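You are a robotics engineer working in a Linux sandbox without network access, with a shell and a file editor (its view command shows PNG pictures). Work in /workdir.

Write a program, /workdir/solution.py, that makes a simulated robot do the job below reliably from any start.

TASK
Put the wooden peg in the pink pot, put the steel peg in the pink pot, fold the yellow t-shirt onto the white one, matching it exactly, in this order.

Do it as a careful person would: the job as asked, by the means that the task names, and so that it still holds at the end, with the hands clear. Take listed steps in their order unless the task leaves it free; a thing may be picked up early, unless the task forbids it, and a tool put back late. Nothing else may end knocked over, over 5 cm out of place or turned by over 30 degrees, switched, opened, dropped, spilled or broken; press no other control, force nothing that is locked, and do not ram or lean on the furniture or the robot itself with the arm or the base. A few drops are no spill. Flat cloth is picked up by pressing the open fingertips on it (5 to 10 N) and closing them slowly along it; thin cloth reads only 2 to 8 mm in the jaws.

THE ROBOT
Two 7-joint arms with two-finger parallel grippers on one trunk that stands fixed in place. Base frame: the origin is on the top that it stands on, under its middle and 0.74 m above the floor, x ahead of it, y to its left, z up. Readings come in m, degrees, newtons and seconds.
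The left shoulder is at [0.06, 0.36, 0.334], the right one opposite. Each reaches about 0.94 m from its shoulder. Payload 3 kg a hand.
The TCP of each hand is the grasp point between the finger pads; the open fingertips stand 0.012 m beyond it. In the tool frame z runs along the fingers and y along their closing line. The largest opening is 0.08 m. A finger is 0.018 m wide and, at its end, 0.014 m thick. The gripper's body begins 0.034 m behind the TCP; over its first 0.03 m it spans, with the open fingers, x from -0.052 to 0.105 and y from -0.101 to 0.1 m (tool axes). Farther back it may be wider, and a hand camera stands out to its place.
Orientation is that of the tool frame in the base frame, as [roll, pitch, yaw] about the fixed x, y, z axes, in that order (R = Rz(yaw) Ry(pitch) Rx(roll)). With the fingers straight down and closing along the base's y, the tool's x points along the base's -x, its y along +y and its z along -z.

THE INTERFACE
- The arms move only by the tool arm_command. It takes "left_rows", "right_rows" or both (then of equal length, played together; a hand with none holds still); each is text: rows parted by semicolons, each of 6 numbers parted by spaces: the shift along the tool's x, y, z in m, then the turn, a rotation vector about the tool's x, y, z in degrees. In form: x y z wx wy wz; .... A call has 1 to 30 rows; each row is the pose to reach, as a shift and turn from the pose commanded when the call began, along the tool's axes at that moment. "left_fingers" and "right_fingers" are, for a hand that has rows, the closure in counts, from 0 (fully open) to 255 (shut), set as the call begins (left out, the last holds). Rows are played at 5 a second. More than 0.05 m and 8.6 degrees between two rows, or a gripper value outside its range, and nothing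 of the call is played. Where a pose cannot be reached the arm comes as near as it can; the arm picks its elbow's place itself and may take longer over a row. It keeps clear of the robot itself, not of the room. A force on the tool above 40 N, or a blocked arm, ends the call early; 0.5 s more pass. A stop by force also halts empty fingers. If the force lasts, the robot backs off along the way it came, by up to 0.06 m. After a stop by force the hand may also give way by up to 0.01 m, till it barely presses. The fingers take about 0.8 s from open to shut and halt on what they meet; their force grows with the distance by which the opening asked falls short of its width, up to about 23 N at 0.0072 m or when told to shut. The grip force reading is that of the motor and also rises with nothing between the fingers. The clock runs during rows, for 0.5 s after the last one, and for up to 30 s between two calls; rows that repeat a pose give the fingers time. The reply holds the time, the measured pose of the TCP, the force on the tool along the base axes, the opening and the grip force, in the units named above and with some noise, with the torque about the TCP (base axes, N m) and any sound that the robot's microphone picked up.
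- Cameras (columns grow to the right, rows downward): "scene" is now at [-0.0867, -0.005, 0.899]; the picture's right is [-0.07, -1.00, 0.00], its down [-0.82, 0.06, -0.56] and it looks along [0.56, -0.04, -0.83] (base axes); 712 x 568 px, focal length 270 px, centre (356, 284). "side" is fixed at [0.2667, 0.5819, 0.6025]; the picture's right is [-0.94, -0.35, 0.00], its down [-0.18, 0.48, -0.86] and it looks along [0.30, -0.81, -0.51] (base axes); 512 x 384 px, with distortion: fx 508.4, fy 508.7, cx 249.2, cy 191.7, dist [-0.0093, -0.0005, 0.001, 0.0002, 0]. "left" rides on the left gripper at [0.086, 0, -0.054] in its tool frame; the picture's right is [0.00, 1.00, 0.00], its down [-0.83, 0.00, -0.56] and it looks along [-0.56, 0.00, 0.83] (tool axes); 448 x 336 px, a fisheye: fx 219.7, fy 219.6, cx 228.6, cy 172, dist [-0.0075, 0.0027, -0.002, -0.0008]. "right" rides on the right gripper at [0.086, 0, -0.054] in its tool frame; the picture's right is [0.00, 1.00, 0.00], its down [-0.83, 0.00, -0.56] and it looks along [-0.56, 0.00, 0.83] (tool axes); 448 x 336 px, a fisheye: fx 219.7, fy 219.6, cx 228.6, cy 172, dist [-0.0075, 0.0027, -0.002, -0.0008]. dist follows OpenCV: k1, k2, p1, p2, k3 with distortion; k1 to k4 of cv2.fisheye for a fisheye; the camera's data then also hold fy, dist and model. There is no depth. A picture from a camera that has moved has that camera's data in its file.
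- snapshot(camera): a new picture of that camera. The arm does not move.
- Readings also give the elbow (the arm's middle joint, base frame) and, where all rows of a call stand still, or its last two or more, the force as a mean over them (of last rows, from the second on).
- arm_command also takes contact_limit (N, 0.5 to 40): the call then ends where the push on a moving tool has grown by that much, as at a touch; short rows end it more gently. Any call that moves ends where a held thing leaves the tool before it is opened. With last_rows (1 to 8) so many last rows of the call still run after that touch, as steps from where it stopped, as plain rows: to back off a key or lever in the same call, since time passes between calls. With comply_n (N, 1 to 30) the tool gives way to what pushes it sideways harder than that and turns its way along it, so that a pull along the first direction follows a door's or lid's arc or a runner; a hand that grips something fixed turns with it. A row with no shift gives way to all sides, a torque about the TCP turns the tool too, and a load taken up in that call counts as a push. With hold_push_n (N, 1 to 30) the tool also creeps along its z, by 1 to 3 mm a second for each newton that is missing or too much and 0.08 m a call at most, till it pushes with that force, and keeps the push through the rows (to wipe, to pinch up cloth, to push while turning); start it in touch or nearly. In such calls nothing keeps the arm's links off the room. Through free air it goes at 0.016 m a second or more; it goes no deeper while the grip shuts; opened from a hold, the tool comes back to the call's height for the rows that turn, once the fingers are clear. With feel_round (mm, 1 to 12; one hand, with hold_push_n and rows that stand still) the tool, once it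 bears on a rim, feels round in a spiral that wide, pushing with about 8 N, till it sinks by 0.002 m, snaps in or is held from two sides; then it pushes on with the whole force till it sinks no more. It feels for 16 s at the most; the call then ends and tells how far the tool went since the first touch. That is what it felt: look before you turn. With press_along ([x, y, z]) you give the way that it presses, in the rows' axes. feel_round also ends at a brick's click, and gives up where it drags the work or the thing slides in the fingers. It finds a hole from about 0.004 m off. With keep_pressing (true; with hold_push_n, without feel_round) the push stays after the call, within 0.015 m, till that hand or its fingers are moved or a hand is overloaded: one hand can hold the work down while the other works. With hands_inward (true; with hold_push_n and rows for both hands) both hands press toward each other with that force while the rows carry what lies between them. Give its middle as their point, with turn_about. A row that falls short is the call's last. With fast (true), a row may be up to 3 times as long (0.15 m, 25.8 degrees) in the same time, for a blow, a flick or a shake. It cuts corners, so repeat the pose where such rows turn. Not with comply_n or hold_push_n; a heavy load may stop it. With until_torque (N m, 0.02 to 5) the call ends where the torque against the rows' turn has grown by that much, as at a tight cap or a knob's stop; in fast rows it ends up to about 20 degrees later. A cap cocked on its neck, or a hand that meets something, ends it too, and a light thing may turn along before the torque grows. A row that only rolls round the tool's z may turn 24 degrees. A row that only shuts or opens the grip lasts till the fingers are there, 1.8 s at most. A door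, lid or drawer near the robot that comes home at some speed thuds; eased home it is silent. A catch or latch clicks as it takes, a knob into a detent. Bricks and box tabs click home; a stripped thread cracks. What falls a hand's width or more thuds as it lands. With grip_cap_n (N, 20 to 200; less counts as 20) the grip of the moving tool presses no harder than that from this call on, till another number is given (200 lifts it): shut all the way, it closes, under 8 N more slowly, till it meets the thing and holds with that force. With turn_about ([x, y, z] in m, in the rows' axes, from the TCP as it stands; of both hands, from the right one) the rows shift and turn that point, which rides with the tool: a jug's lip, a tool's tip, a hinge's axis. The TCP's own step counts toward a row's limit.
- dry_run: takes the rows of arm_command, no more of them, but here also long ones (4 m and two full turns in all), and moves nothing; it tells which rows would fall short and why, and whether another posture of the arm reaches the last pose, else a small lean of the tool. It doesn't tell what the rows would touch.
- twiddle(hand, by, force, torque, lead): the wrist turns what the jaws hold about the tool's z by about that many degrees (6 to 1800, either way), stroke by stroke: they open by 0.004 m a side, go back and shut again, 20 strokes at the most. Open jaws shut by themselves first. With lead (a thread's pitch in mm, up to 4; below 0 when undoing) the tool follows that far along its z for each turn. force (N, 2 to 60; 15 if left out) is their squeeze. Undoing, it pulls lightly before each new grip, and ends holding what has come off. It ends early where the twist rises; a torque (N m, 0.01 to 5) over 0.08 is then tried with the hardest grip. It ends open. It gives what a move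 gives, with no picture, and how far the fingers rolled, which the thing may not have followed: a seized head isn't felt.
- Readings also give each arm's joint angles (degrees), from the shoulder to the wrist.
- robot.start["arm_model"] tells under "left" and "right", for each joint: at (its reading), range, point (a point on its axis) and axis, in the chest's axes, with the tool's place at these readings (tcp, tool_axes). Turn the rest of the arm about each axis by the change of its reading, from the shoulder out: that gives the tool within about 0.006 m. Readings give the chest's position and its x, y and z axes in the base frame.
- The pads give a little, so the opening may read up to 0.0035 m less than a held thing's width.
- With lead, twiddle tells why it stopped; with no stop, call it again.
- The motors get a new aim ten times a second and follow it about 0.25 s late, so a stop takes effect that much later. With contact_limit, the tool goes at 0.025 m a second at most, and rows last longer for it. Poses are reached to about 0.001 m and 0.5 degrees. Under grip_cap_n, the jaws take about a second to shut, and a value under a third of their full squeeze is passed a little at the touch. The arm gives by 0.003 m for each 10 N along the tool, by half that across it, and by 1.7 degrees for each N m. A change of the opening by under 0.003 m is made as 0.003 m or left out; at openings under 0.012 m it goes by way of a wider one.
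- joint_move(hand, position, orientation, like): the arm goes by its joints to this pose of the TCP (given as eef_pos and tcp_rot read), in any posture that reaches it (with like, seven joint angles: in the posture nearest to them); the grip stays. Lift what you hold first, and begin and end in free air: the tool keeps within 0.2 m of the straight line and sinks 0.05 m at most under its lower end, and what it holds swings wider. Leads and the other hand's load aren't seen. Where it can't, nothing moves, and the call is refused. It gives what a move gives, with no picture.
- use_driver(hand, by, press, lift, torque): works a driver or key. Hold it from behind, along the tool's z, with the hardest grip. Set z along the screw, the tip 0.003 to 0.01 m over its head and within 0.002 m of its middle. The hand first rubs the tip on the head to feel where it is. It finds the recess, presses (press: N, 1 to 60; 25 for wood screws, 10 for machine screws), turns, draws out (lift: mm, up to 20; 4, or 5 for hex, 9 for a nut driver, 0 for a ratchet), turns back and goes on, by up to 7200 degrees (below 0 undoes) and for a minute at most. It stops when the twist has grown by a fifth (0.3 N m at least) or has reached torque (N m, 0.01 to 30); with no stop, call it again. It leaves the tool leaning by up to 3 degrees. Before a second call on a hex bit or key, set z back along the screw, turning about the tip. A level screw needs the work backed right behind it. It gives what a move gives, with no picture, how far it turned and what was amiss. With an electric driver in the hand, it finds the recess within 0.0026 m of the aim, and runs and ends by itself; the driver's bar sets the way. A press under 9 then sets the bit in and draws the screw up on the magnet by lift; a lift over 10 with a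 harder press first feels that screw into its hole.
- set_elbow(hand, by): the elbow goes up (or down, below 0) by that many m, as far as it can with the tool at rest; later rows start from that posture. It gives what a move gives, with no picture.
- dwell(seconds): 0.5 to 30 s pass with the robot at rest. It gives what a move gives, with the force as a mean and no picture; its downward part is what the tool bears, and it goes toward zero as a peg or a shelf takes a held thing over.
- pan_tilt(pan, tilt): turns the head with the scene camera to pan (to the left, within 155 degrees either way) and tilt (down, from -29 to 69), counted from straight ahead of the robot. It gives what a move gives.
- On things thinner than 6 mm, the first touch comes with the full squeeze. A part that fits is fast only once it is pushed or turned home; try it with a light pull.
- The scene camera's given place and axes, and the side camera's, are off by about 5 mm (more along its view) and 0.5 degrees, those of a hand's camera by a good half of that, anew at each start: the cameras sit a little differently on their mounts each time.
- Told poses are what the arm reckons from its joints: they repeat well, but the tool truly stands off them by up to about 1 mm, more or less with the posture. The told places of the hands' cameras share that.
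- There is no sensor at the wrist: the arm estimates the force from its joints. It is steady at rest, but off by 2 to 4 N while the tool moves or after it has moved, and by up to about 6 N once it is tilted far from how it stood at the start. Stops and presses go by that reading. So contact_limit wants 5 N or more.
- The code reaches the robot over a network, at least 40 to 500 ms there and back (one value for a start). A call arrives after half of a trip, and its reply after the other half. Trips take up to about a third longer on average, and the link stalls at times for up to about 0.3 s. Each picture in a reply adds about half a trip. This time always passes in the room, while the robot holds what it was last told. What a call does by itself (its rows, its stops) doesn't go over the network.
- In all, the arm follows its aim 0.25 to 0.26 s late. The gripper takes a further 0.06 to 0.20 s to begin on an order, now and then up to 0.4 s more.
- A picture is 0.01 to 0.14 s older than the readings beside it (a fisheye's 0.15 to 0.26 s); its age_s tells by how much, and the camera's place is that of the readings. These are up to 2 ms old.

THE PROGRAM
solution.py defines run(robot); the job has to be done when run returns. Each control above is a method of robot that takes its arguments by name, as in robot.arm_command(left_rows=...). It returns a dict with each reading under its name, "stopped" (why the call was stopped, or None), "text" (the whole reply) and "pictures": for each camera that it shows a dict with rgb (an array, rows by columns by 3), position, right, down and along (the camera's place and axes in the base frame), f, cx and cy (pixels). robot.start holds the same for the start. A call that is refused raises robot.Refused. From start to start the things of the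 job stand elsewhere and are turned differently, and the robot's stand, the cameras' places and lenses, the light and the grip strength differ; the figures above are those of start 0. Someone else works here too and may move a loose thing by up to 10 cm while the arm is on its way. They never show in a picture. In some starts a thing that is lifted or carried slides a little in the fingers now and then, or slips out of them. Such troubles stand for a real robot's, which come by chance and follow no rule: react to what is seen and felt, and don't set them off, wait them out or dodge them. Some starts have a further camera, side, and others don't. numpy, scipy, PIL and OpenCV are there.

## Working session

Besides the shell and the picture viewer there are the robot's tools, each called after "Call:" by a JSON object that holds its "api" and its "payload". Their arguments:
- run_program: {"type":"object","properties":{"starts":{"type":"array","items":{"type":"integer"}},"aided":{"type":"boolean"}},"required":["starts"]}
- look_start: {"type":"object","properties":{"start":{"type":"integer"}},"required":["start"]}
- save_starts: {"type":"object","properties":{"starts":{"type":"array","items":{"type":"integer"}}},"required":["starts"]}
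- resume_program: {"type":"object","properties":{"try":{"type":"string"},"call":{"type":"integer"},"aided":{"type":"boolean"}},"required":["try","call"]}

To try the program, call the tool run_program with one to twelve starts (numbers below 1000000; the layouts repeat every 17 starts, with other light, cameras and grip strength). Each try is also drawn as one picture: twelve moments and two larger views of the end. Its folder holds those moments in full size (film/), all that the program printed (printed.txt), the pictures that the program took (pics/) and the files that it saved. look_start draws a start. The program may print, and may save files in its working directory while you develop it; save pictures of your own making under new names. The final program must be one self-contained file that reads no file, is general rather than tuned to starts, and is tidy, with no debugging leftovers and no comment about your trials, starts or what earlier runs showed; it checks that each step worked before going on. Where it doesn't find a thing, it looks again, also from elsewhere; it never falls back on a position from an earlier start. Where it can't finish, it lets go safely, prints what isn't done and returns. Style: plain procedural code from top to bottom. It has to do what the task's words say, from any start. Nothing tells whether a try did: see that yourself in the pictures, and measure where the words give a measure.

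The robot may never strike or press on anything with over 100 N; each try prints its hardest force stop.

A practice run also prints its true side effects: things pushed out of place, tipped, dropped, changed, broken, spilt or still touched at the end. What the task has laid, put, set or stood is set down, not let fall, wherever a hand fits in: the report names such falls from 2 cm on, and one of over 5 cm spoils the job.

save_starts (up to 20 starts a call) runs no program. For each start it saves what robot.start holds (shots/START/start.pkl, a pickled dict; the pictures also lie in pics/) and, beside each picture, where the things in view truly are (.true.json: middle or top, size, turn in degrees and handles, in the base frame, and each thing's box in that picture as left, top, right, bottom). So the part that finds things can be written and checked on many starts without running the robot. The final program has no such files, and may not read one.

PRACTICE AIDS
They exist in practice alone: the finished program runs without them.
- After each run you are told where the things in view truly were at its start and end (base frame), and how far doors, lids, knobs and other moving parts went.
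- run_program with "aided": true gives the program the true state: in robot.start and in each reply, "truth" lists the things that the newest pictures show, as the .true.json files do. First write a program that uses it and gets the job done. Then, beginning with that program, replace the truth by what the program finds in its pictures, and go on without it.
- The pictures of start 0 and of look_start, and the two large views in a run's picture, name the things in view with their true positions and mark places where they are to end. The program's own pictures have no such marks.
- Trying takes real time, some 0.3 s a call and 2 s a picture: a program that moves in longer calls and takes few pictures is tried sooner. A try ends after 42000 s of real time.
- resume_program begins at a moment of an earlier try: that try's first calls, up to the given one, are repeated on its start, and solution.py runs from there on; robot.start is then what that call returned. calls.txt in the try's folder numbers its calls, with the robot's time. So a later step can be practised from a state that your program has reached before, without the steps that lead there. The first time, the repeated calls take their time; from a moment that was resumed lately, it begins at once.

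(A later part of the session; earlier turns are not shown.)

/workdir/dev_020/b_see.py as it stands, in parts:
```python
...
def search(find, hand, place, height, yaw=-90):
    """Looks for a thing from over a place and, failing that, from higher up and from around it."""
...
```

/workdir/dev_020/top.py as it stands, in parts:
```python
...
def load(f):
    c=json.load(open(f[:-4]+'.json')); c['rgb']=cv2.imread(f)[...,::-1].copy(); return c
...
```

```bash
cd /workdir; cat dev/d_pegs.py; cat dev/build.py; cat dev/exp.py; cat dev/x2.py; cat dev/k3.py; cat dev/lg.py; cat dev/ed.py
```

```text
# ---------------------------------------------------------------- the pegs

def has_peg(hand):
    return 0.008 < jaws(hand) < 0.026


def free_yaw(hand, place, yaws):
    """Of some yaws, the one that keeps the hand clear of standing things and turns it least."""
    cost = lambda yaw: bump_cost(place, yaw + 90, -unit(yaw)) + 1e-3 * twist_cost(hand, yaw, place) + 2e-6 * abs(yaw - S["aim"][hand][3])
    return min((wound(hand, yaw, place) for yaw in yaws), key=cost)


def grasp_peg(hand, kind, peg):
    """Takes the peg across its middle and lifts it; near the other arm's foot the wrist leans away. Gives the grip's pose, or None."""
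    map_room()
    middle, foot = peg["middle"], SHOULDER[other(hand)]
    yaw = free_yaw(hand, middle, [peg["angle"], peg["angle"] + 180])
    tilt = lean(yaw, heading(foot - middle), np.clip(390 * (0.2 - distance(foot, middle)), 0, 25))
    height = 0.0175 if tilt.any() else 0.02 if bump_cost(middle, yaw + 90, -unit(yaw)) else 0.0145
    at = lambda z: {hand: np.array([*middle, z, yaw, *tilt])}
    if tilt.any():
        travel({hand: at(0.13)[hand] + [*unit(heading(middle - foot)) * 0.12, 0, 0, 0, 0]})
    travel(at(0.09), 0.08)
    seen = find_peg(snap(hand), kind)
    say("   hover", kind, peg, seen, truth(kind))
    if seen and seen["score"] > 0.028 and distance(seen["middle"], middle) > 0.022:
        return None
    if move([at(0.042)], 0.05, 0.12) and move([at(height)], contact_limit=8):
        play(rows_in_place([hand], 5), 0)
    tell("peg shut")
    move([at(height + 0.066 + 0.0007 * abs(tilt[0]))], None if has_peg(hand) else 0.05, 0.12)
    if tilt.any():
        move([shifted([hand], unit(heading(middle - foot)) * 0.1, 0)], speed=0.12)
    return at(height)[hand] if has_peg(hand) else None


def set_in_pot(hand, grip, below):
    """Carries the held peg over the pot and sets it down inside, across the one below. True if it got there."""
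    reach_down = grip[2] + PEG_SIZE[0] / 2 * np.sin(np.radians(abs(grip[4])))
    first = grip[3] if below is None else below + 90
    S["hand room"] = room_around([feet_mask(), *S["tubs"]])
    for _ in range(4):
        middle = S["pot"]["middle"]
        yaw = free_yaw(hand, middle, first + np.arange(0, 360, 15 if bump_cost(middle, first + 90, -unit(first)) else 180))
        at = lambda z: {hand: [*middle, z, yaw, 0, 0]}
        move([at(reach_down + 0.066)], speed=0.15)
        seen = find_pot(snap(hand))
        say("   over", S["pot"], seen, truth("pink"), truth("wooden"), truth("steel"))
        if seen is None and has_peg(hand):
            move([at(0.2)])
            seen = find_pot(snap(hand))
        if seen is None or not has_peg(hand):
            return False
        if distance(seen["middle"], middle) < 0.011:
            break
        S["pot"] = seen
    rest = max(reach_down, grip[2] + (0 if below is None else PEG_SIZE[2] - 0.002)) + 0.005
    move([at(reach_down + 0.058)], speed=0.1)
    move([at(rest)], contact_limit=6)
    tell("peg down")
    inside = has_peg(hand) and measured(hand)[2] < reach_down + 0.034
    if inside:
        play(rows_in_place([hand], 4), 0.032)
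    move([at(reach_down + 0.08)], speed=0.12)
    return inside


def lay_back(hand, grip):
    """Sets a peg that did not go in down where it was taken, to take it anew."""
    move([{hand: grip + [0, 0, 0.075, 0, 0, 0]}, {hand: grip + [0, 0, 0.02, 0, 0, 0]}], speed=0.12)
    move([{hand: grip}], contact_limit=6)
    let_go([hand])


def put_peg(hand, kind, cams, below):
    """Puts a peg in the pot and sees it lie there. Gives the heading along which it lies."""
    find = lambda cam: find_peg(cam, kind)
    covered = S["pot"]["covered"]
    place = max(filter(None, map(find, cams + [S["last look"]])), key=lambda peg: peg["score"], default=S["pot"])["middle"]
    for _ in range(6):
        peg = need(from_above(find, hand, place), "the %s peg was not found" % kind)
        place, grip = peg["middle"], grasp_peg(hand, kind, peg)
        inside = grip is not None and set_in_pot(hand, grip, below)
        yaw = S["aim"][hand][3]
        if has_peg(hand):
            lay_back(hand, grip)
        aimed_at = S["pot"]["middle"]
        S["pot"] = need(from_above(find_pot, hand, aimed_at), "the pot was not found")
        say("   in pot?", kind, inside, S["pot"], covered, truth(kind))
        if S["pot"]["covered"] > 0.0003 + (0 if inside and distance(S["pot"]["middle"], aimed_at) < 0.015 else covered):
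            return yaw
    raise RuntimeError("the %s peg could not be put in the pot" % kind)


def choose_peg_hand(cams):
    """The hand that reaches the pot best, which it then looks into."""
    place = next(filter(None, map(find_pot, cams)), S["shirt"])["middle"]
    hand = best_hand(place, *(peg["middle"] for peg in (find_peg(cams[0], "wooden"),) if peg))
    S["pot"] = need(from_above(find_pot, hand, place), "the pot was not found")
    return hand
"""build.py 'VARIANTS dict' -> solution.py with logging;  build.py final -> without."""
import sys,re,ast
src="".join(open('/workdir/dev/'+f).read() for f in ('a_base.py','b_see.py','c_plan.py','d_pegs.py','e_shirt.py'))
if sys.argv[1]=='final':
    src="".join(l for l in src.splitlines(True) if not re.match(r'\s*(say|tell)\(',l) and '# DEBUG' not in l)
    src=re.sub(r'\bP\("\w+", ([^()]+)\)',r'\1',src)
    src=src.replace('keep(camera, S["robot"].snapshot(camera=camera))','S["robot"].snapshot(camera=camera)')
else:
    src+=open('/workdir/dev/z_debug.py').read()+"\n\nVARIANTS = "+sys.argv[1]+"\n"
ast.parse(src); open('/workdir/solution.py','w').write(src)
"""exp.py FILE 'VARIANTS': the debug build with an experiment appended."""
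import sys,os
os.system("python3 /workdir/dev/build.py '%s'"%sys.argv[2])
open('/workdir/solution.py','a').write(open(sys.argv[1]).read())


WAYS = [dict(), dict(taut=0.005), dict(drop=1), dict(bite=0.014), dict(end=0.038), dict(taut=0.005, drop=1, bite=0.014)]


def hang_out(hem, faces_right):
    v = WAYS[(P("first", 0) + S.setdefault("cycle", 0)) % len(WAYS)]
    corners = dict(zip(HANDS, hem["corners"]))
    across = wrap(heading(corners["left"] - corners["right"]) - 90) + 90
    if not -25 < across < 205:
        corners, across = dict(zip(HANDS, hem["corners"][::-1])), wrap(across + 90) + 90
    half = min(HEM_GRIP, distance(*hem["corners"]) / 2) + v.get("taut", 0)
    origin, angle = folding_place()
    at = lambda s, z, tilt=0: pair(origin + unit(angle) * s, angle + 90, half, z, tilt)
    bite = v.get("bite", 0.02)
    if not pinch({h: corners[h] - SIDE[h] * 0.014 * unit(across) for h in HANDS}, hem["angle"], outward_yaws(across), bite + 0.015, bite):
        return None
    if not (carry([shifted(HANDS, unit(hem["angle"]) * 0.08, 0.2), at(0.27, 0.5)]) and shake(angle) and carry([at(0.42, 0.48, 10)], 0.15)):
        return None
    if faces_right or faces_right is None and print_in_sight():
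        outcome, legs = "flat", [at(0.42, 0.44, 10), at(0.24, 0.25), at(0.07, 0.07 + 0.01 * v.get("drop", 0))]
        legs += [at(-0.004, 0.045), at(0.004, 0.025)] if v.get("drop") else [at(0, v.get("end", 0.025))]
        say("WAY %d" % WAYS.index(v), "cycle %d" % S["cycle"], jaws("left"), jaws("right"), distance(*hem["corners"]))
        S["cycle"] += 1
    else:
        start, across = origin + unit(angle) * 0.3, angle + 90
        origin, angle = turning_place()
        at = lambda s, z: pair(origin + unit(angle) * s, angle - 90 + 70 * (z - 0.024), half, z)
        halfway = pair((start + origin + unit(angle) * 0.2) / 2, (across + angle - 60) / 2, half, 0.48)
        outcome, legs = "aside", [halfway, at(0.3, 0.47), at(0.3, 0.43), at(0.11, 0.24), at(0.165, 0.185), at(0.05, 0.06), at(0, 0.024)]
    if not carry(legs):
        return None
    let_go(HANDS, unit(angle) * -0.02)
    S["shirt"]["middle"] = origin + unit(angle) * 0.2
    return outcome


def kinematics(name, before, low):
    for h, row in list(zip(HANDS, before))[::-1]:
        pose = np.array(row[:6])
        S["reply"] = S["robot"].joint_move(hand=h, position=row[:3], orientation=Rotation.from_matrix(axes(pose)).as_euler("xyz", degrees=True).tolist(), like=row[6:])
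        S["aim"][h] = measured(h)
    middle, across = (np.array(low[0][:2]) + low[1][:2]) / 2, heading(np.subtract(low[0][:2], low[1][:2]))
    out = []
    for splay in (0, 3, 6):
        for half in (0.071, 0.066, 0.061, 0.056):
            at = lambda s, z: {h: np.array([*placed([s, SIDE[h] * half], middle, across - 90), z, p[3], splay, 0]) for h, p in zip(HANDS, low)}
            legs = [at(0, 0.099), at(0, 0.03), at(0.016, 0.016)] + [eased(at(0.016 + 0.37 * (1 - np.cos(np.pi * p)) / 2, 0.016 + 0.016 * p + 0.139 * np.sin(np.pi * p))) for p in np.linspace(0, 1, 14)[1:]]
            text = S["robot"].dry_run(**as_arguments(rows_to(legs, 0.245)[:30]))["text"]
            out.append("ok" if "fall short" not in text else text[0] + text.split("row ")[1][:2].strip(" ,") + ("m" if "meet" in text else "?"))
        out.append("|")
    say("KIN", name, *out)


def run(robot):
    S.update(robot=robot, reply=robot.start, moving=[], away=None, table=np.ones(GRID.shape[:2], bool))
    S["aim"] = {hand: measured(hand) for hand in HANDS}
    travel({h: parked(h) for h in HANDS})
    for case in P("cases", []):
        kinematics(*case)
    travel({h: parked(h) for h in HANDS})
    cams = survey()
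    S["pot"] = next(filter(None, map(find_pot, cams)))
    map_room(pile_mask(S["pile"]["middle"], S["pile"]["angle"]))
    global FLAW_LIMITS
    outcome = None
    for _ in range(11):
        shirt = see_shirt(S["shirt"]["middle"])
        hem = find_hem(shirt)
        origin, angle, length = body_frame(shirt, hem)
        wrong = flaws(shirt, origin, angle, length)
        say("   hem score %.3f length %.3f" % (hem["score"], length), origin.round(3), angle, wrong * 1e4, outcome)
        if S.get("cycle", 0) >= 6:
            break
        is_open = outcome == "flat" and hem["score"] > 0.9 and shirt["area"] > 0.12 and length > SHIRT_LENGTH - 0.035
        if hem["score"] < 0.85 or shirt["area"] < 0.06:
            outcome = spread(shirt["points"])
        else:
            outcome = hang_out(hem, True if outcome == "aside" else shirt["print"] < 0.0005 if is_open else None)
        if not outcome:
            put_down()


def eased2(poses, share, near):
    leaned = {h: np.array(pose, float) for h, pose in poses.items()}
    for hand, pose in poses.items():
        wrist = distance(pose[:3] - WRIST * axes(pose)[:, 2], SHOULDER[hand])
        excess = wrist - np.clip(wrist, near, 0.76 - max(0, pose[2] - 0.15) ** 2)
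        angle = np.degrees(np.arcsin(np.clip(excess / WRIST, -0.45, 0.6)))
        for h in poses:
            if h == hand or excess < 0 and distance(poses[h], pose) < 0.2:
                leaned[h][4:] += lean(poses[h][3], heading(pose[:2] - SHOULDER[hand]), angle * (1 if h == hand else share))
    return leaned


def dry(rows):
    a = {}
    for hand in rows[0]:
        origin, back = S["aim"][hand], axes(S["aim"][hand]).T
        a[hand + "_rows"] = "; ".join("%.5f %.5f %.5f %.3f %.3f %.3f" % (*back @ (row[hand] - origin)[:3], *Rotation.from_matrix(back @ axes(row[hand])).as_rotvec(degrees=True)) for row in rows)
    r = S["robot"].dry_run(**a)
    if not S.get("shown"):
        S["shown"] = True
        say("KEYS", str({k: v for k, v in r.items() if k not in ("pictures", "truth")})[:1500])
    return r["text"][:300].replace("\n", " / ")


def run(robot):
    S.update(robot=robot, reply=robot.start, moving=[], away=None, table=np.ones(GRID.shape[:2], bool))
    S["aim"] = {hand: measured(hand) for hand in HANDS}
    for origin, angle in P("places", []):
        origin = np.array(origin)
        def at(s, z, half=0.071):
            return {h: np.array([*placed([s, SIDE[h] * half], origin, angle), z, yaw, 0, 0]) for h, yaw in outward_yaws(angle + 90).items()}
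        def legs_of(share, near):
            parts = np.insert(np.linspace(0, 1, 15)[1:], -1, 1 - 0.33 / 14)
            return [eased2(at(0.02 + 0.37 * (1 - np.cos(np.pi * p)) / 2, 0.016 + 0.016 * p + 0.139 * np.sin(np.pi * p)), share, near) for p in parts]
        for k, way in enumerate(P("ways", [])):
            travel(eased(at(0.004, 0.184, 0.14)), 0.04)
            move([at(0.004, 0.1), at(0.004, 0.03), at(0.02, 0.028)])
            say("PLACE", origin, angle, S["reply"]["left_joint angles"], S["reply"]["right_joint angles"])
            if k == 0:
                for share, near in [(1, 0.345), (1, 0.32), (1, 0.3), (1, 0.28), (1, 0.25), (0, 0.345), (0, 0.3), (2, 0.345), (2, 0.3)]:
                    say("  DRY", share, near, dry(rows_to(legs_of(share, near), 0.245)))
            legs = legs_of(*way)
            say("WAY", way, dry(rows_to(legs, 0.245)))
            move(legs, speed=0.245)
            say("   ->", arrived(legs[-1]), S["reply"]["left_joint angles"], S["reply"]["right_joint angles"])
            let_go(HANDS, unit(angle) * 0.02)
            travel({"left": camera_pose("left", origin + unit(angle) * 0.21, 0.5, -90), "right": parked("right", origin + unit(angle) * 0.21)})
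"""Short form of a run's log: lg.py RUN [from-text] [width]"""
import sys,re
t=open(f'/workdir/runs/{sys.argv[1]}/log.txt').read()
t=t[t.rindex('in pot?'):].split('\n',1)[1] if len(sys.argv)<3 or sys.argv[2]=='-' else t[t.index(sys.argv[2]):]
w=int(sys.argv[3]) if len(sys.argv)>3 else 150
for l in t.split('\n'):
    if l.startswith(('[see]','[pressed]','  File','    ')): continue
    l=re.sub(r' real=\d+','',l); l=re.sub(r'\{centre:.*own_corners.*','',l); l=re.sub(r'F\[\S+ \S+ (\S+)\]',r'F\1',l); l=l.replace('0.','.').replace(' -0 ',' 0 ').replace(' -0 ',' 0 ').replace(' 0 0 F',' F')
    print(l[:w])
def sub(path, old, new, n=1):
    t=open(path).read(); assert t.count(old)>=1, (path, old); assert n==0 or t.count(old)==n, (path, old, t.count(old)); open(path,'w').write(t.replace(old,new))
A,B,C,D,E=['/workdir/dev/'+f for f in ('a_base.py','b_see.py','c_plan.py','d_pegs.py','e_shirt.py')]
```

```bash
cd /workdir; cat dev/hem.py; cat dev/hem2.py; cat dev/hv.py; cat dev/fin.py; ls runs | tail -40; ls runs/021_start215 | head -80; head -30 runs/021_start215/calls.txt
```

```text
"""The hem of the shirt each time it was laid flat: hem.py OUT COLS RUN..."""
import sys; sys.path[:0]=['/workdir','/workdir/dev']
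from hv import *
def flats(r):
    t=open(f'runs/{r}/log.txt').read()
    return [(int(m[1]),np.array([float(m[3]),float(m[4])]),float(m[5]),float(m[2])) for m in re.finditer(r'#(\d+)see: area[^\n]*\n\[see\][^\n]*\n   hem score \S+ length (\S+) \[(\S+) (\S+)\] (\S+) \[[^\]]*\] flat',t)]
def hem_image(r,n,o,a,L,tag=''):
    im=up(cam_of(r,n),o+unit(a)*0.06,a,0.18,0.003,490)[130:360].astype(np.float32)
    g=im.mean(2); m=im[...,2]-im[...,0]>0.45*im[...,2]
    lo=cv2.GaussianBlur(g*m,(0,0),18)/(cv2.GaussianBlur(m*1.0,(0,0),18)+1e-3)
    out=np.where(m,np.clip(150+600*(cv2.GaussianBlur(g,(0,0),1.2)/(lo+1)-1),0,240),255).astype(np.uint8)
    out=cv2.cvtColor(out,cv2.COLOR_GRAY2BGR); cv2.putText(out,'%s #%d L%.3f %s'%(r.split('start')[1],n,L,tag),(4,226),0,0.55,(0,0,255),2); return out
if __name__=='__main__':
    ims=[hem_image(r,*f) for r in sys.argv[3:] for f in flats(r)]
    N=int(sys.argv[2]); ims+=[ims[0]*0]*(-len(ims)%N)
    cv2.imwrite(sys.argv[1],np.vstack([np.hstack(ims[i:i+N]) for i in range(0,len(ims),N)]))
import sys; sys.path[:0]=['/workdir','/workdir/dev']
from hem import *
runs=sorted(d.split('/')[1] for d in glob.glob('runs/%s_*'%sys.argv[2])); N=int(sys.argv[3])
rows=[]
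for r in runs:
    t=open(f'runs/{r}/log.txt').read()
    ways=re.findall(r'WAY (\d+) cycle (\d+) (\S+) (\S+)',t); row=[np.zeros((230,490,3),np.uint8)]*N
    for f,w in zip(flats(r),ways):
        row[int(w[0]) if len(sys.argv)<5 else int(w[1])]=hem_image(r,*f,'v%s c%s w%s %s'%(w[0],w[1],w[2][4:],w[3][4:]))
    rows.append(np.hstack(row))
im=np.vstack(rows); cv2.imwrite(sys.argv[1],cv2.resize(im,None,fx=1980/im.shape[1],fy=1980/im.shape[1],interpolation=cv2.INTER_AREA))
"""Strip's hem and the packet after the half fold, turned upright: hv.py OUT RUN..."""
import sys,glob,pickle,os,re; sys.path[:0]=['/workdir','/workdir/dev']
os.chdir('/workdir')
from solution import *
from mont import mont
def cam_of(r,n): return pickle.load(open(glob.glob(f'runs/{r}/shot{n:03d}_*.pkl')[0],'rb'))['cam']
def up(c,mid,ang,w,z,N=330):
    g=np.linspace(w,-w,N); st=np.dstack(np.meshgrid(g,g,indexing='ij')); P3=np.dstack([placed(st,mid,ang),np.full((N,N),z)])
    u,v=cv2.split(project(c,P3).astype(np.float32)); return cv2.remap(c['rgb'],u,v,cv2.INTER_CUBIC)[...,::-1].copy()
def first_packet(r):
    t=open(f'runs/{r}/log.txt').read()
    m=re.search(r'#(\d+)see: area[^\n]*\n\[see\][^\n]*\n   packet \[(\S+) (\S+)\] (\S+) \[(\S+) (\S+)\]',t)
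    return int(m[1]),np.array([float(m[2]),float(m[3])]),float(m[4]),float(m[5])
if __name__=='__main__':
    ims=[]
    for r in sys.argv[2:]:
        n,mid,ang,L=first_packet(r)
        for k,p,z in ((n-1,mid-unit(ang)*0.22,0.005),(n,mid,0.015)):
            im=up(cam_of(r,k),p,ang,0.135,z).astype(np.float32); im=np.clip((im-im.mean())*1.8+140,0,255).astype(np.uint8)
            cv2.putText(im,'%s #%d'%(r.split('start')[1],k),(4,16),0,0.55,(0,0,255),2); ims.append(im)
    mont(ims,sys.argv[1],6,330)
"""Top views of the cloth looks of runs, one run a row: fin.py OUT COLS RUN..."""
import sys,glob,pickle,os,re; sys.path[:0]=['/workdir','/workdir/dev']
os.chdir('/workdir')
from solution import *
from mont import mont
ims=[]; N=int(sys.argv[2])
for r in sys.argv[3:]:
    ns=[int(n) for n in re.findall(r'#(\d+)see: area',open(f'runs/{r}/log.txt').read())][-N:]
    ims+=[np.zeros((330,330,3),np.uint8)]*(N-len(ns))
    for n in ns:
        c=pickle.load(open(glob.glob(f'runs/{r}/shot{n:03d}_*.pkl')[0],'rb'))['cam']
        p=np.array(c['position']); w=0.3 if p[2]>0.45 else 0.17; z=0.05 if p[1]>0.2 and p[2]<0.45 else 0.005
        g=np.linspace(w,-w,330); P3=np.dstack([*np.meshgrid(p[0]+g,p[1]+g,indexing='ij'),np.full((330,330),z)])
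        u,v=cv2.split(project(c,P3).astype(np.float32)); im=cv2.remap(c['rgb'],u,v,cv2.INTER_CUBIC)[...,::-1].copy()
        cv2.putText(im,'%s #%d'%(r.split('start')[1],n),(4,16),0,0.55,(0,0,255),2); ims.append(im)
mont(ims,sys.argv[1],N,min(330,1980//N))
018_start153
018_start154
018_start156
019_start100
019_start15
019_start32
019_start49
019_start66
019_start83
020_start100
020_start15
020_start32
020_start49
020_start66
020_start83
021_start206
021_start208
021_start209
021_start210
021_start211
021_start213
021_start214
021_start215
021_start216
021_start218
021_start219
021_start220
022_start210
023_start221
023_start222
023_start223
023_start224
023_start225
023_start226
023_start227
023_start229
023_start230
023_start232
023_start233
023_start235
calls.txt
film
film.png
joints.txt
log.txt
pics
printed.txt
shot001_left.pkl
shot002_right.pkl
shot003_right.pkl
shot004_right.pkl
shot005_right.pkl
shot006_right.pkl
shot007_right.pkl
shot008_right.pkl
shot009_right.pkl
shot010_right.pkl
shot011_right.pkl
shot012_left.pkl
shot013_left.pkl
shot014_scene.pkl
shot015_left.pkl
shot016_left.pkl
shot017_left.pkl
shot018_left.pkl
shot019_left.pkl
shot020_left.pkl
shot021_left.pkl
shot022_left.pkl
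shot023_side.pkl
shot024_left.pkl
solution.py
1 1.6 s arm_command
2 1.7 s snapshot
3 1.8 s snapshot
4 6.5 s arm_command
5 6.5 s snapshot
6 10.6 s arm_command
7 10.7 s snapshot
8 16.3 s arm_command
9 16.4 s snapshot
10 17.9 s arm_command
11 19.6 s arm_command
12 21.6 s arm_command
13 22.8 s arm_command
14 24.5 s arm_command
15 24.6 s snapshot
16 25.5 s arm_command
17 28.2 s arm_command
18 29.8 s arm_command
19 31.2 s arm_command
20 36.2 s arm_command
21 37.1 s arm_command
22 37.2 s snapshot
23 41.9 s arm_command
24 42.0 s snapshot
25 43.9 s arm_command
26 44.0 s snapshot
27 45.3 s arm_command
28 47.0 s arm_command
29 49.0 s arm_command
30 50.1 s arm_command
```

```bash
cd /workdir; grep -h -B1 -A1 "resync.*force" runs/021_*/log.txt runs/023_*/log.txt | cut -c1-260 | sed 's/ real=[0-9]*//' | head -120
```

```text
#10   over {middle:[0.471 -0.269] covered:0.0009} {middle:[0.475 -0.273] covered:0.0023} None None None
   resync right [0.000 -0.000 0.0010 0.000 -0.100 0.000] stopped in row 1 (right hand): the force on the tool changed by as much as was asked; the commanded pose now lies on the row's line, as far along as the tool got [right joints allow a turn about the tool
[peg down] t=52.4 | l 0.479 0.322 0.300 -0 -0 -0 F[0.5, 1.4, -0.5] w0.0799 | r 0.471 -0.269 0.040 96 -0 0 F[-0.3, -1.1, 2.1] w0.0157
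--
[pressed] t=154.9 | l 0.670 -0.066 0.015 -150 -0 0 F[1.2, 1.2, 2.7] w0.0385 | r 0.357 -0.212 0.016 30 0 0 F[0.3, -0.8, 4.6] w0.0377
   resync left [0.0010 -0.0010 0.005 -0.125 -0.300 0.200] stopped in row 4 (right hand): the force on the tool passed its limit at 50 N (the readings are from after the stop); the commanded pose is now the measured one [left joints allow a turn about the tool'
   resync right [0.0020 -0.000 0.005 0.075 0.200 -0.000] stopped in row 4 (right hand): the force on the tool passed its limit at 50 N (the readings are from after the stop); the commanded pose is now the measured one [left joints allow a turn about the tool's
[shut] t=158.1 | l 0.663 -0.054 0.015 -150 -0 0 F[0.6, 0.7, 1.2] w0.0026 | r 0.351 -0.200 0.016 30 0 -0 F[0.9, -1.2, 4.1] w0.0023
--
#20   over {middle:[0.465 -0.247] covered:0.0009} {middle:[0.468 -0.245] covered:0.0022} None None None
   resync right [-0.000 0.000 0.0010 -0.200 0.200 0.200] stopped in row 1 (right hand): the force on the tool changed by as much as was asked; the commanded pose now lies on the row's line, as far along as the tool got [right joints allow a turn about the tool
[peg down] t=126.0 | l 0.478 0.323 0.300 0 0 -0 F[1.3, -3.7, -1.0] w0.0799 | r 0.465 -0.247 0.040 6 0 0 F[1.6, 1.1, 1.8] w0.0162
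--
#10   over {middle:[0.497 -0.211] covered:0.0009} {middle:[0.490 -0.215] covered:0.0023} None None None
   resync right [-0.000 -0.0010 0.0010 0.100 -0.100 0.100] stopped in row 1 (right hand): the force on the tool changed by as much as was asked; the commanded pose now lies on the row's line, as far along as the tool got [right joints allow a turn about the to
[peg down] t=53.7 | l 0.479 0.323 0.300 0 -0 -0 F[-0.6, -0.7, 1.2] w0.0800 | r 0.497 -0.212 0.035 -12 -0 0 F[0.2, -0.8, 0.3] w0.0157
--
[pressed] t=133.2 | l 0.668 -0.024 0.015 -147 -0 0 F[-0.9, 1.6, 7.9] w0.0378 | r 0.358 -0.203 0.015 34 0 0 F[0.8, -0.5, 2.1] w0.0378
   resync left [0.0020 0.000 0.0030 -0.206 -0.200 0.100] stopped in row 4 (right hand): the force on the tool passed its limit at 52 N (the readings are from after the stop); the commanded pose is now the measured one [left joints allow a turn about the tool's
   resync right [0.0020 0.000 0.005 -0.206 0.500 0.000] stopped in row 4 (right hand): the force on the tool passed its limit at 52 N (the readings are from after the stop); the commanded pose is now the measured one [left joints allow a turn about the tool's 
[shut] t=136.2 | l 0.660 -0.011 0.015 -147 -0 0 F[0.1, 0.9, 1.7] w0.0027 | r 0.352 -0.191 0.015 33 1 0 F[1.6, -0.9, 1.6] w0.0027
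--
#10   over {middle:[0.082 -0.098] covered:0.0008} {middle:[0.081 -0.094] covered:0.0005} None None None
   resync left [0.000 -0.000 0.020 -0.100 0.200 -0.100] stopped in row 2 (left hand): the force on the tool changed by as much as was asked; the commanded pose now lies on the row's line, as far along as the tool got [left joints allow a turn about the tool's 
[peg down] t=81.3 | l 0.082 -0.098 0.057 -204 0 -0 F[1.5, 1.1, 0.0] w0.0157 | r 0.440 -0.538 0.300 -0 -0 0 F[-0.3, -1.3, 0.2] w0.0801
--
#10   over {middle:[0.495 -0.208] covered:0.0011} {middle:[0.493 -0.205] covered:0.0024} None None None
   resync right [0.000 0.0010 0.0010 0.200 0.200 0.000] stopped in row 1 (right hand): the force on the tool changed by as much as was asked; the commanded pose now lies on the row's line, as far along as the tool got [right joints allow a turn about the tool'
[peg down] t=65.3 | l 0.478 0.323 0.300 0 -0 0 F[1.1, -2.2, 0.2] w0.0801 | r 0.495 -0.208 0.034 30 0 0 F[0.3, -0.1, 3.7] w0.0158
--
   place [0.270 -0.050] 27 cost 0.0100
   resync left [0.000 -0.000 0.0030 0.565 0.100 0.300] stopped in row 8 (left hand): the force on the tool passed its limit at 64 N (the readings are from after the stop); the commanded pose is now the measured one [left joints allow a turn about the tool's z 
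   resync right [0.0010 0.000 0.0030 -0.235 -0.100 -0.500] stopped in row 8 (left hand): the force on the tool passed its limit at 64 N (the readings are from after the stop); the commanded pose is now the measured one [left joints allow a turn about the tool'
[pressed] t=116.0 | l 0.192 0.074 0.015 -62 0 0 F[0.3, 0.3, 1.5] w0.0347 | r 0.325 -0.178 0.015 118 -0 -1 F[0.4, -0.6, 0.3] w0.0347
--
[pressed] t=142.8 | l 0.192 0.073 0.015 -62 0 0 F[-4.8, 6.1, 40.1] w0.0342 | r 0.329 -0.177 0.014 118 -0 0 F[-2.7, -2.0, 5.6] w0.0354
   resync left [-0.011 -0.007 -0.0010 -0.275 0.400 0.600] stopped in row 1 (left hand): the force on the tool passed its limit at 61 N (the readings are from after the stop); the commanded pose is now the measured one [left joints allow a turn about the tool's
   resync right [-0.011 -0.005 0.0040 -0.175 -0.000 -0.100] stopped in row 1 (left hand): the force on the tool passed its limit at 61 N (the readings are from after the stop); the commanded pose is now the measured one [left joints allow a turn about the tool
[shut] t=145.4 | l 0.192 0.072 0.015 -62 0 1 F[1.7, 1.2, 4.2] w0.0029 | r 0.329 -0.176 0.015 118 -0 -0 F[-1.9, 0.1, 2.4] w0.0029
--
[pressed] t=176.9 | l 0.187 0.067 0.016 -64 0 0 F[-0.1, 0.2, 2.8] w0.0286 | r 0.315 -0.190 0.015 116 0 -0 F[-1.5, -2.3, 1.3] w0.0291
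   resync left [-0.008 -0.006 0.005 -0.110 0.100 0.600] stopped in row 1 (left hand): the force on the tool passed its limit at 48 N (the readings are from after the stop); the commanded pose is now the measured one [left joints allow a turn about the tool's z
   resync right [-0.008 -0.0030 0.005 -0.110 -0.000 -0.800] stopped in row 1 (left hand): the force on the tool passed its limit at 48 N (the readings are from after the stop); the commanded pose is now the measured one [left joints allow a turn about the tool
[shut] t=179.5 | l 0.188 0.066 0.015 -64 -0 0 F[0.7, -0.3, 3.8] w0.0018 | r 0.317 -0.189 0.015 116 -0 -1 F[-0.6, 0.9, 1.8] w0.0019
--
[pressed] t=119.7 | l 0.154 0.032 0.015 -50 0 0 F[0.6, -0.3, 2.7] w0.0350 | r 0.337 -0.185 0.015 130 -0 -0 F[-1.1, -0.9, 8.3] w0.0353
   resync left [-0.005 -0.007 0.0040 0.095 0.300 0.600] stopped in row 3 (left hand): the force on the tool passed its limit at 63 N (the readings are from after the stop); the commanded pose is now the measured one [left joints allow a turn about the tool's z
   resync right [-0.0040 -0.0040 0.0030 0.195 0.100 -0.500] stopped in row 3 (left hand): the force on the tool passed its limit at 63 N (the readings are from after the stop); the commanded pose is now the measured one [left joints allow a turn about the tool
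[shut] t=122.3 | l 0.159 0.034 0.015 -50 0 1 F[-0.6, -2.4, 4.3] w0.0023 | r 0.342 -0.181 0.015 130 0 -1 F[-0.3, 0.9, 1.9] w0.0027
--
[pressed] t=147.1 | l 0.158 0.029 0.015 -52 0 0 F[0.5, -1.5, 1.5] w0.0285 | r 0.335 -0.194 0.015 128 -0 -0 F[-0.4, 0.5, 4.1] w0.0293
   resync left [-0.008 -0.007 0.0040 0.189 0.200 0.500] stopped in row 1 (left hand): the force on the tool passed its limit at 46 N (the readings are from after the stop); the commanded pose is now the measured one [left joints allow a turn about the tool's z
   resync right [-0.007 -0.006 0.0040 -0.211 -0.000 -0.600] stopped in row 1 (left hand): the force on the tool passed its limit at 46 N (the readings are from after the stop); the commanded pose is now the measured one [left joints allow a turn about the tool
[shut] t=149.8 | l 0.158 0.029 0.015 -52 -0 0 F[1.6, 0.2, 0.8] w0.0023 | r 0.335 -0.194 0.015 128 -0 -1 F[-0.2, 0.0, 3.4] w0.0019
--
[pressed] t=206.2 | l 0.148 0.028 0.015 -50 -0 0 F[0.6, 0.1, 4.6] w0.0285 | r 0.333 -0.194 0.015 130 -0 -0 F[-0.8, -2.4, 7.5] w0.0281
   resync left [0.000 -0.0010 0.005 0.139 0.300 0.100] stopped in row 4 (left hand): the force on the tool passed its limit at 51 N (the readings are from after the stop); the commanded pose is now the measured one [left joints allow a turn about the tool's z 
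   resync right [0.0010 0.000 0.0040 0.039 0.300 -0.200] stopped in row 4 (left hand): the force on the tool passed its limit at 51 N (the readings are from after the stop); the commanded pose is now the measured one [left joints allow a turn about the tool's 
[shut] t=209.5 | l 0.157 0.033 0.015 -50 0 -0 F[-0.4, 0.6, 5.3] w0.0000 | r 0.341 -0.187 0.015 130 0 -0 F[-0.7, -1.5, 5.7] w0.0019
--
[pressed] t=240.8 | l 0.145 0.031 0.015 -48 0 0 F[0.0, -2.0, 3.1] w0.0353 | r 0.340 -0.185 0.015 132 -0 -0 F[0.1, -0.8, 2.8] w0.0350
   resync left [-0.011 -0.009 0.0040 -0.283 0.100 0.300] stopped in row 1 (left hand): the force on the tool passed its limit at 46 N (the readings are from after the stop); the commanded pose is now the measured one [left joints allow a turn about the tool's 
   resync right [-0.009 -0.008 0.0040 -0.183 -0.000 -0.400] stopped in row 1 (left hand): the force on the tool passed its limit at 46 N (the readings are from after the stop); the commanded pose is now the measured one [left joints allow a turn about the tool
[shut] t=243.3 | l 0.146 0.031 0.015 -48 0 0 F[1.0, 0.0, 3.2] w0.0019 | r 0.341 -0.184 0.015 132 -0 -0 F[0.6, 2.4, 2.9] w0.0019
--
[pressed] t=137.7 | l 0.193 0.084 0.015 -63 0 0 F[-0.7, 0.8, 4.2] w0.0349 | r 0.318 -0.162 0.016 117 -0 -0 F[-1.9, 0.3, 4.6] w0.0349
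   resync left [-0.0040 -0.0040 0.0040 0.106 0.100 0.200] stopped in row 3 (left hand): the force on the tool passed its limit at 55 N (the readings are from after the stop); the commanded pose is now the measured one [left joints allow a turn about the tool's
   resync right [-0.0030 -0.000 0.005 0.206 0.000 -0.300] stopped in row 3 (left hand): the force on the tool passed its limit at 55 N (the readings are from after the stop); the commanded pose is now the measured one [left joints allow a turn about the tool's
[shut] t=140.2 | l 0.201 0.086 0.015 -63 0 0 F[1.9, 0.6, 4.0] w0.0023 | r 0.326 -0.156 0.016 117 -0 -0 F[0.0, -0.3, 3.6] w0.0016
--
   place [0.270 -0.040] 24 cost 0.0109
   resync left [0.0020 -0.0010 0.0030 0.235 0.500 0.600] stopped in row 8 (left hand): the force on the tool passed its limit at 62 N (the readings are from after the stop); the commanded pose is now the measured one [left joints allow a turn about the tool's 
   resync right [0.0010 0.0010 0.0030 -0.165 -0.000 -0.500] stopped in row 8 (left hand): the force on the tool passed its limit at 62 N (the readings are from after the stop); the commanded pose is now the measured one [left joints allow a turn about the tool
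[pressed] t=192.5 | l 0.208 0.058 0.015 -66 0 1 F[1.1, 1.2, 2.2] w0.0284 | r 0.314 -0.179 0.015 114 -0 -1 F[0.1, -0.3, 4.3] w0.0291
--
[pressed] t=226.8 | l 0.209 0.070 0.015 -65 0 0 F[1.6, 1.1, 2.5] w0.0355 | r 0.325 -0.178 0.015 115 -0 -0 F[-1.8, -0.9, 5.8] w0.0351
   resync left [-0.012 -0.006 0.0040 -0.051 -0.000 0.500] stopped in row 1 (left hand): the force on the tool passed its limit at 52 N (the readings are from after the stop); the commanded pose is now the measured one [left joints allow a turn about the tool's
   resync right [-0.011 -0.005 0.0040 -0.151 -0.100 -0.400] stopped in row 1 (left hand): the force on the tool passed its limit at 52 N (the readings are from after the stop); the commanded pose is now the measured one [left joints allow a turn about the tool
[shut] t=229.1 | l 0.210 0.070 0.015 -65 -0 0 F[1.9, 0.6, 4.9] w0.0024 | r 0.325 -0.178 0.015 115 -0 -0 F[0.9, 1.1, 2.9] w0.0022
--
[pressed] t=254.6 | l 0.201 0.086 0.016 -67 0 -0 F[-0.2, 0.4, 2.5] w0.0350 | r 0.313 -0.174 0.015 113 -0 -1 F[-3.8, -1.7, 28.0] w0.0348
   resync left [-0.010 -0.006 0.0040 0.188 0.500 0.000] stopped in row 2 (left hand): the force on the tool passed its limit at 56 N (the readings are from after the stop); the commanded pose is now the measured one [left joints allow a turn about the tool's z
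   resync right [-0.013 -0.0030 -0.0010 -0.012 -0.200 -0.700] stopped in row 2 (left hand): the force on the tool passed its limit at 56 N (the readings are from after the stop); the commanded pose is now the measured one [left joints allow a turn about the to
[shut] t=257.2 | l 0.203 0.085 0.015 -66 1 0 F[2.2, 1.1, 4.4] w0.0018 | r 0.313 -0.173 0.016 113 -0 -1 F[-0.1, 1.5, 2.7] w0.0006
--
[pressed] t=85.2 | l 0.194 0.066 0.015 -64 -0 0 F[-1.2, 0.7, 1.3] w0.0348 | r 0.318 -0.185 0.014 116 -0 -1 F[-2.5, -0.9, 11.5] w0.0346
   resync left [-0.0010 -0.0020 0.0040 0.258 0.300 0.300] stopped in row 3 (left hand): the force on the tool passed its limit at 56 N (the readings are from after the stop); the commanded pose is now the measured one [left joints allow a turn about the tool's
   resync right [-0.000 -0.0020 0.0020 -0.042 -0.000 -0.700] stopped in row 3 (left hand): the force on the tool passed its limit at 56 N (the readings are from after the stop); the commanded pose is now the measured one [left joints allow a turn about the too
[shut] t=87.8 | l 0.205 0.070 0.015 -64 0 0 F[-0.5, 0.5, 2.3] w0.0024 | r 0.327 -0.181 0.015 116 -0 -1 F[0.8, 1.0, 2.7] w0.0054
--
   unwind right [-5 -28 44 163 23 56 -96] [35 -22 -1.200 164 -0.200 52 -79]
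   resync left [-0.0010 -0.0010 0.0040 0.297 0.300 0.600] stopped in row 8 (left hand): the force on the tool passed its limit at 66 N (the readings are from after the stop); the commanded pose is now the measured one [left joints allow a turn about the tool's
   resync right [0.0010 -0.000 0.0030 -0.0030 -0.000 -0.400] stopped in row 8 (left hand): the force on the tool passed its limit at 66 N (the readings are from after the stop); the commanded pose is now the measured one [left joints allow a turn about the too
[pressed] t=119.9 | l 0.188 0.061 0.016 -66 0 1 F[-1.0, 1.6, 1.5] w0.0351 | r 0.302 -0.197 0.015 114 -0 -0 F[0.1, 0.7, 1.7] w0.0354
--
[pressed] t=153.4 | l 0.190 0.057 0.014 -64 0 -0 F[-3.2, 3.9, 24.4] w0.0281 | r 0.315 -0.195 0.014 116 0 -0 F[0.2, -1.2, 13.7] w0.0281
   resync left [-0.009 -0.005 -0.0010 -0.064 0.200 0.300] stopped in row 1 (left hand): the force on the tool passed its limit at 65 N (the readings are from after the stop); the commanded pose is now the measured one [left joints allow a turn about the tool's
   resync right [-0.008 -0.0040 0.0010 -0.164 0.200 -0.500] stopped in row 1 (left hand): the force on the tool passed its limit at 65 N (the readings are from after the stop); the commanded pose is now the measured one [left joints allow a turn about the tool
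[shut] t=155.8 | l 0.190 0.057 0.014 -64 0 0 F[-0.7, 0.4, 3.9] w0.0024 | r 0.315 -0.195 0.015 116 0 -0 F[0.9, 1.0, 4.9] w0.0024
--
[pressed] t=183.0 | l 0.194 0.062 0.014 -62 0 0 F[-2.7, 0.9, 7.6] w0.0351 | r 0.328 -0.190 0.015 118 -0 -0 F[0.7, 0.8, 6.4] w0.0354
   resync left [0.000 -0.0010 0.0030 -0.080 0.100 0.100] stopped in row 4 (right hand): the force on the tool passed its limit at 57 N (the readings are from after the stop); the commanded pose is now the measured one [left joints allow a turn about the tool's
   resync right [0.000 0.0010 0.0030 0.120 0.100 -0.100] stopped in row 4 (right hand): the force on the tool passed its limit at 57 N (the readings are from after the stop); the commanded pose is now the measured one [left joints allow a turn about the tool's
[shut] t=186.0 | l 0.206 0.068 0.015 -62 0 0 F[-1.9, -0.5, 3.1] w0.0024 | r 0.340 -0.183 0.015 118 -0 0 F[0.3, 1.3, 3.6] w0.0030
--
[pressed] t=83.9 | l 0.193 0.036 0.015 -57 -0 0 F[-0.6, -0.1, 3.5] w0.0346 | r 0.348 -0.208 0.015 122 0 -0 F[0.9, 1.8, 3.4] w0.0346
   resync left [0.0010 -0.0020 0.005 -0.035 0.300 0.100] stopped in row 4 (right hand): the force on the tool passed its limit at 65 N (the readings are from after the stop); the commanded pose is now the measured one [left joints allow a turn about the tool's
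   resync right [0.0010 0.0010 0.005 0.065 -0.200 -0.300] stopped in row 4 (right hand): the force on the tool passed its limit at 65 N (the readings are from after the stop); the commanded pose is now the measured one [left joints allow a turn about the tool'
[shut] t=86.8 | l 0.204 0.042 0.015 -58 0 0 F[0.8, -0.9, 5.6] w0.0018 | r 0.361 -0.200 0.015 122 -0 -0 F[1.4, 1.5, 3.7] w0.0018
--
[pressed] t=116.1 | l 0.188 0.030 0.015 -58 0 0 F[-2.5, 1.2, 14.3] w0.0284 | r 0.344 -0.214 0.015 122 0 -0 F[-1.1, 0.6, 11.0] w0.0281
   resync left [-0.009 -0.007 0.0020 -0.015 0.500 0.200] stopped in row 2 (right hand): the force on the tool passed its limit at 49 N (the readings are from after the stop); the commanded pose is now the measured one [left joints allow a turn about the tool's
   resync right [-0.008 -0.005 0.0030 0.285 -0.000 -0.700] stopped in row 2 (right hand): the force on the tool passed its limit at 49 N (the readings are from after the stop); the commanded pose is now the measured one [left joints allow a turn about the tool
[shut] t=119.2 | l 0.189 0.030 0.016 -58 0 0 F[0.3, 0.4, 3.4] w0.0000 | r 0.345 -0.214 0.016 122 -0 -1 F[1.2, 1.2, 1.7] w0.0000
[pressed] t=122.8 | l 0.195 0.034 0.015 -58 -0 0 F[-1.8, 0.6, 8.9] w0.0353 | r 0.350 -0.211 0.015 122 -0 -0 F[0.2, 1.0, 6.0] w0.0349
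   resync left [-0.0010 -0.0010 0.0030 -0.115 0.200 -0.100] stopped in row 4 (right hand): the force on the tool passed its limit at 53 N (the readings are from after the stop); the commanded pose is now the measured one [left joints allow a turn about the too
   resync right [0.0020 0.0010 0.005 -0.015 -0.000 -0.200] stopped in row 4 (right hand): the force on the tool passed its limit at 53 N (the readings are from after the stop); the commanded pose is now the measured one [left joints allow a turn about the tool
[shut] t=125.6 | l 0.205 0.041 0.015 -58 0 -0 F[-0.6, -0.8, 2.1] w0.0025 | r 0.362 -0.204 0.015 122 -0 -0 F[-0.1, 1.6, 4.0] w0.0029
--
[pressed] t=221.7 | l 0.197 0.083 0.014 -66 0 1 F[-1.8, 2.9, 35.8] w0.0352 | r 0.316 -0.176 0.014 114 0 -1 F[-3.3, -2.7, 24.4] w0.0348
```

```bash
cd /workdir; python3 - <<'E'
import pickle,glob
import numpy as np
s=pickle.load(open(sorted(glob.glob('shots/*/start.pkl'))[0],'rb'))
m=s['arm_model']
import json
print(type(m), m.keys() if hasattr(m,'keys') else '')
for h in ('left','right'):
    print(h, json.dumps(m[h],default=lambda x: np.round(x,4).tolist())[:1800])
E
```

```text
<class 'dict'> dict_keys(['left', 'right'])
left {"at": [14.49, 16.54, 3.87, 94.72, -1.21, 68.79, 18.69], "range": [[-164.0, 164.0], [-99.0, 99.0], [-164.0, 164.0], [6.0, 174.0], [-164.0, 164.0], [-33.0, 179.0], [-209.0, 119.0]], "point": [[0.06, 0.36, 0.0], [0.06, 0.36, 0.0], [0.1471, 0.3375, 0.303], [0.2221, 0.3124, 0.2795], [0.5902, 0.1901, 0.2174], [0.5902, 0.1901, 0.2174], [0.6735, 0.162, 0.1104]], "axis": [[0.0, 0.0, -1.0], [0.2502, 0.9682, 0.0], [-0.2757, 0.0712, -0.9586], [0.3123, 0.9498, -0.0192], [-0.8833, 0.2978, 0.362], [0.3196, 0.9476, 0.0004], [0.0001, -0.0004, 1.0]], "slides": [false, false, false, false, false, false, false], "tcp":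 [0.6735, 0.1621, 0.0104], "tool_axes": [[-1.0, -0.0009, 0.0001], [-0.0009, 1.0, 0.0004], [-0.0001, 0.0004, -1.0]]}
right {"at": [0.08, 20.0, -0.1, 105.37, -0.01, 54.64, -0.01], "range": [[-164.0, 164.0], [-99.0, 99.0], [-164.0, 164.0], [6.0, 174.0], [-164.0, 164.0], [-33.0, 179.0], [-209.0, 119.0]], "point": [[0.06, -0.36, 0.0], [0.06, -0.36, 0.0], [0.1681, -0.3599, 0.297], [0.2456, -0.3599, 0.2688], [0.6065, -0.3601, 0.1138], [0.6065, -0.3601, 0.1138], [0.6945, -0.3601, 0.0068]], "axis": [[0.0, 0.0, 1.0], [-0.0014, 1.0, 0.0], [0.342, 0.0005, 0.9397], [0.0002, 1.0, -0.0006], [0.8154, -0.0005, -0.5788], [0.0001, 1.0, -0.0007], [-0.0002, -0.0007, -1.0]], "slides": [false, false, false, false, false, false, false], "tcp": [0.6945, -0.3602, -0.0932], "tool_axes": [[-1.0, -0.0001, 0.0002], [-0.0001, 1.0, -0.0007], [-0.0002, -0.0007, -1.0]]}
```

```bash
cd /workdir; python3 - <<'E'
import glob,re,numpy as np,collections
rows=[]
for f in glob.glob('runs/02[13]_*/log.txt')+glob.glob('runs/018_*/log.txt'):
    L=open(f).read().split('\n')
    for i,l in enumerate(L):
        if '[pressed]' in l:
            stop='passed its limit' in L[i-1]
            nxt=next((x for x in L[i+1:i+5] if '[shut]' in x),None)
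            if not nxt: continue
            for h,sy in (('l',.36),('r',-.36)):
                g=lambda l: re.search(r'\| %s (\S+) (\S+) (\S+) \S+ \S+ \S+ F\[(\S+), (\S+), (\S+)\] w(\S+)'%h,l)
                m,n=g(l),g(nxt)
                x,y,z,fx,fy,fz,w=map(float,m.groups())
                if z<0.0185 and not stop and w<0.045: rows.append((np.hypot(x-.06,y-sy),z,fz,float(n[3]),float(n[6]),float(n[7])))
rows=np.array(rows)
for lo,hi in ((.28,.33),(.33,.365),(.365,.42),(.42,.5),(.5,.6),(.6,.8)):
    s=rows[(rows[:,0]>=lo)&(rows[:,0]<hi)]
    print(lo,hi,len(s),'z',collections.Counter(s[:,1]).most_common(4),'F pct',np.percentile(s[:,2],[10,25,50,75,90,100]).round(1),'| shut z %.4f'%s[:,3].mean(),'F',np.percentile(s[:,4],[10,25,50,75,90,100]).round(1), 'fail',(s[:,5]<0.001).sum())
    for z in (0.014,0.015,0.016,0.017):
        q=s[s[:,1]==z]
        if len(q): print('     ',z,len(q),np.percentile(q[:,2],[10,50,90]).round(1))
E
```

```text
0.28 0.33 103 z [(np.float64(0.015), 61), (np.float64(0.014), 23), (np.float64(0.016), 15), (np.float64(0.017), 4)] F pct [ 3.1  4.9  7.7 11.2 21.  44.9] | shut z 0.0154 F [ 0.6  2.7  4.2  7.  12.1 34.7] fail 8
      0.014 23 [ 8.7 18.4 26.1]
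      0.015 61 [ 3.   6.2 13.3]
      0.016 15 [3.  5.8 7.8]
      0.017 4 [1.4 8.1 8.4]
0.33 0.365 75 z [(np.float64(0.015), 50), (np.float64(0.014), 17), (np.float64(0.017), 5), (np.float64(0.016), 3)] F pct [ 2.4  4.3  6.6  9.  12.3 32.8] | shut z 0.0153 F [ 1.   2.4  5.6  8.  10.1 25.9] fail 4
      0.014 17 [ 5.9  8.6 22.4]
      0.015 50 [2.1 5.4 9.9]
      0.016 3 [5.3 7.9 8.9]
      0.017 5 [ 6.1  7.4 10.4]
0.365 0.42 42 z [(np.float64(0.015), 20), (np.float64(0.014), 9), (np.float64(0.017), 8), (np.float64(0.016), 5)] F pct [ 3.8  4.6  6.2  8.6 10.1 13.2] | shut z 0.0154 F [ 5.3  6.7  8.4  9.5 10.9 12.5] fail 0
      0.014 9 [3.7 6.7 8.9]
      0.015 20 [3.7 5.5 7.1]
      0.016 5 [ 4.9  6.4 10. ]
      0.017 8 [ 5.   9.4 12.6]
0.42 0.5 48 z [(np.float64(0.015), 37), (np.float64(0.014), 6), (np.float64(0.016), 4), (np.float64(0.017), 1)] F pct [ 4.   4.8  7.   9.1 10.3 13.6] | shut z 0.0150 F [ 5.6  7.   7.8  8.9 10.2 11.9] fail 1
      0.014 6 [3.9 5.6 8.8]
      0.015 37 [ 4.4  7.  10.2]
      0.016 4 [ 9.2  9.9 12.3]
      0.017 1 [4.6 4.6 4.6]
0.5 0.6 29 z [(np.float64(0.015), 23), (np.float64(0.016), 4), (np.float64(0.014), 2)] F pct [4.2 5.7 6.3 7.  8.6 9.2] | shut z 0.0152 F [ 5.7  6.5  7.3  8.7  9.5 10.2] fail 0
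      0.014 2 [5.9 6.  6.1]
      0.015 23 [4.1 6.2 8.5]
      0.016 4 [6.6 7.4 8.9]
0.6 0.8 32 z [(np.float64(0.015), 25), (np.float64(0.014), 4), (np.float64(0.016), 3)] F pct [3.3 4.2 6.2 7.3 8.  8.6] | shut z 0.0149 F [3.3 5.6 6.3 8.3 8.9 9.6] fail 1
      0.014 4 [2.2 5.6 6.5]
      0.015 25 [3.3 5.9 8.1]
      0.016 3 [7.4 7.7 7.7]
```

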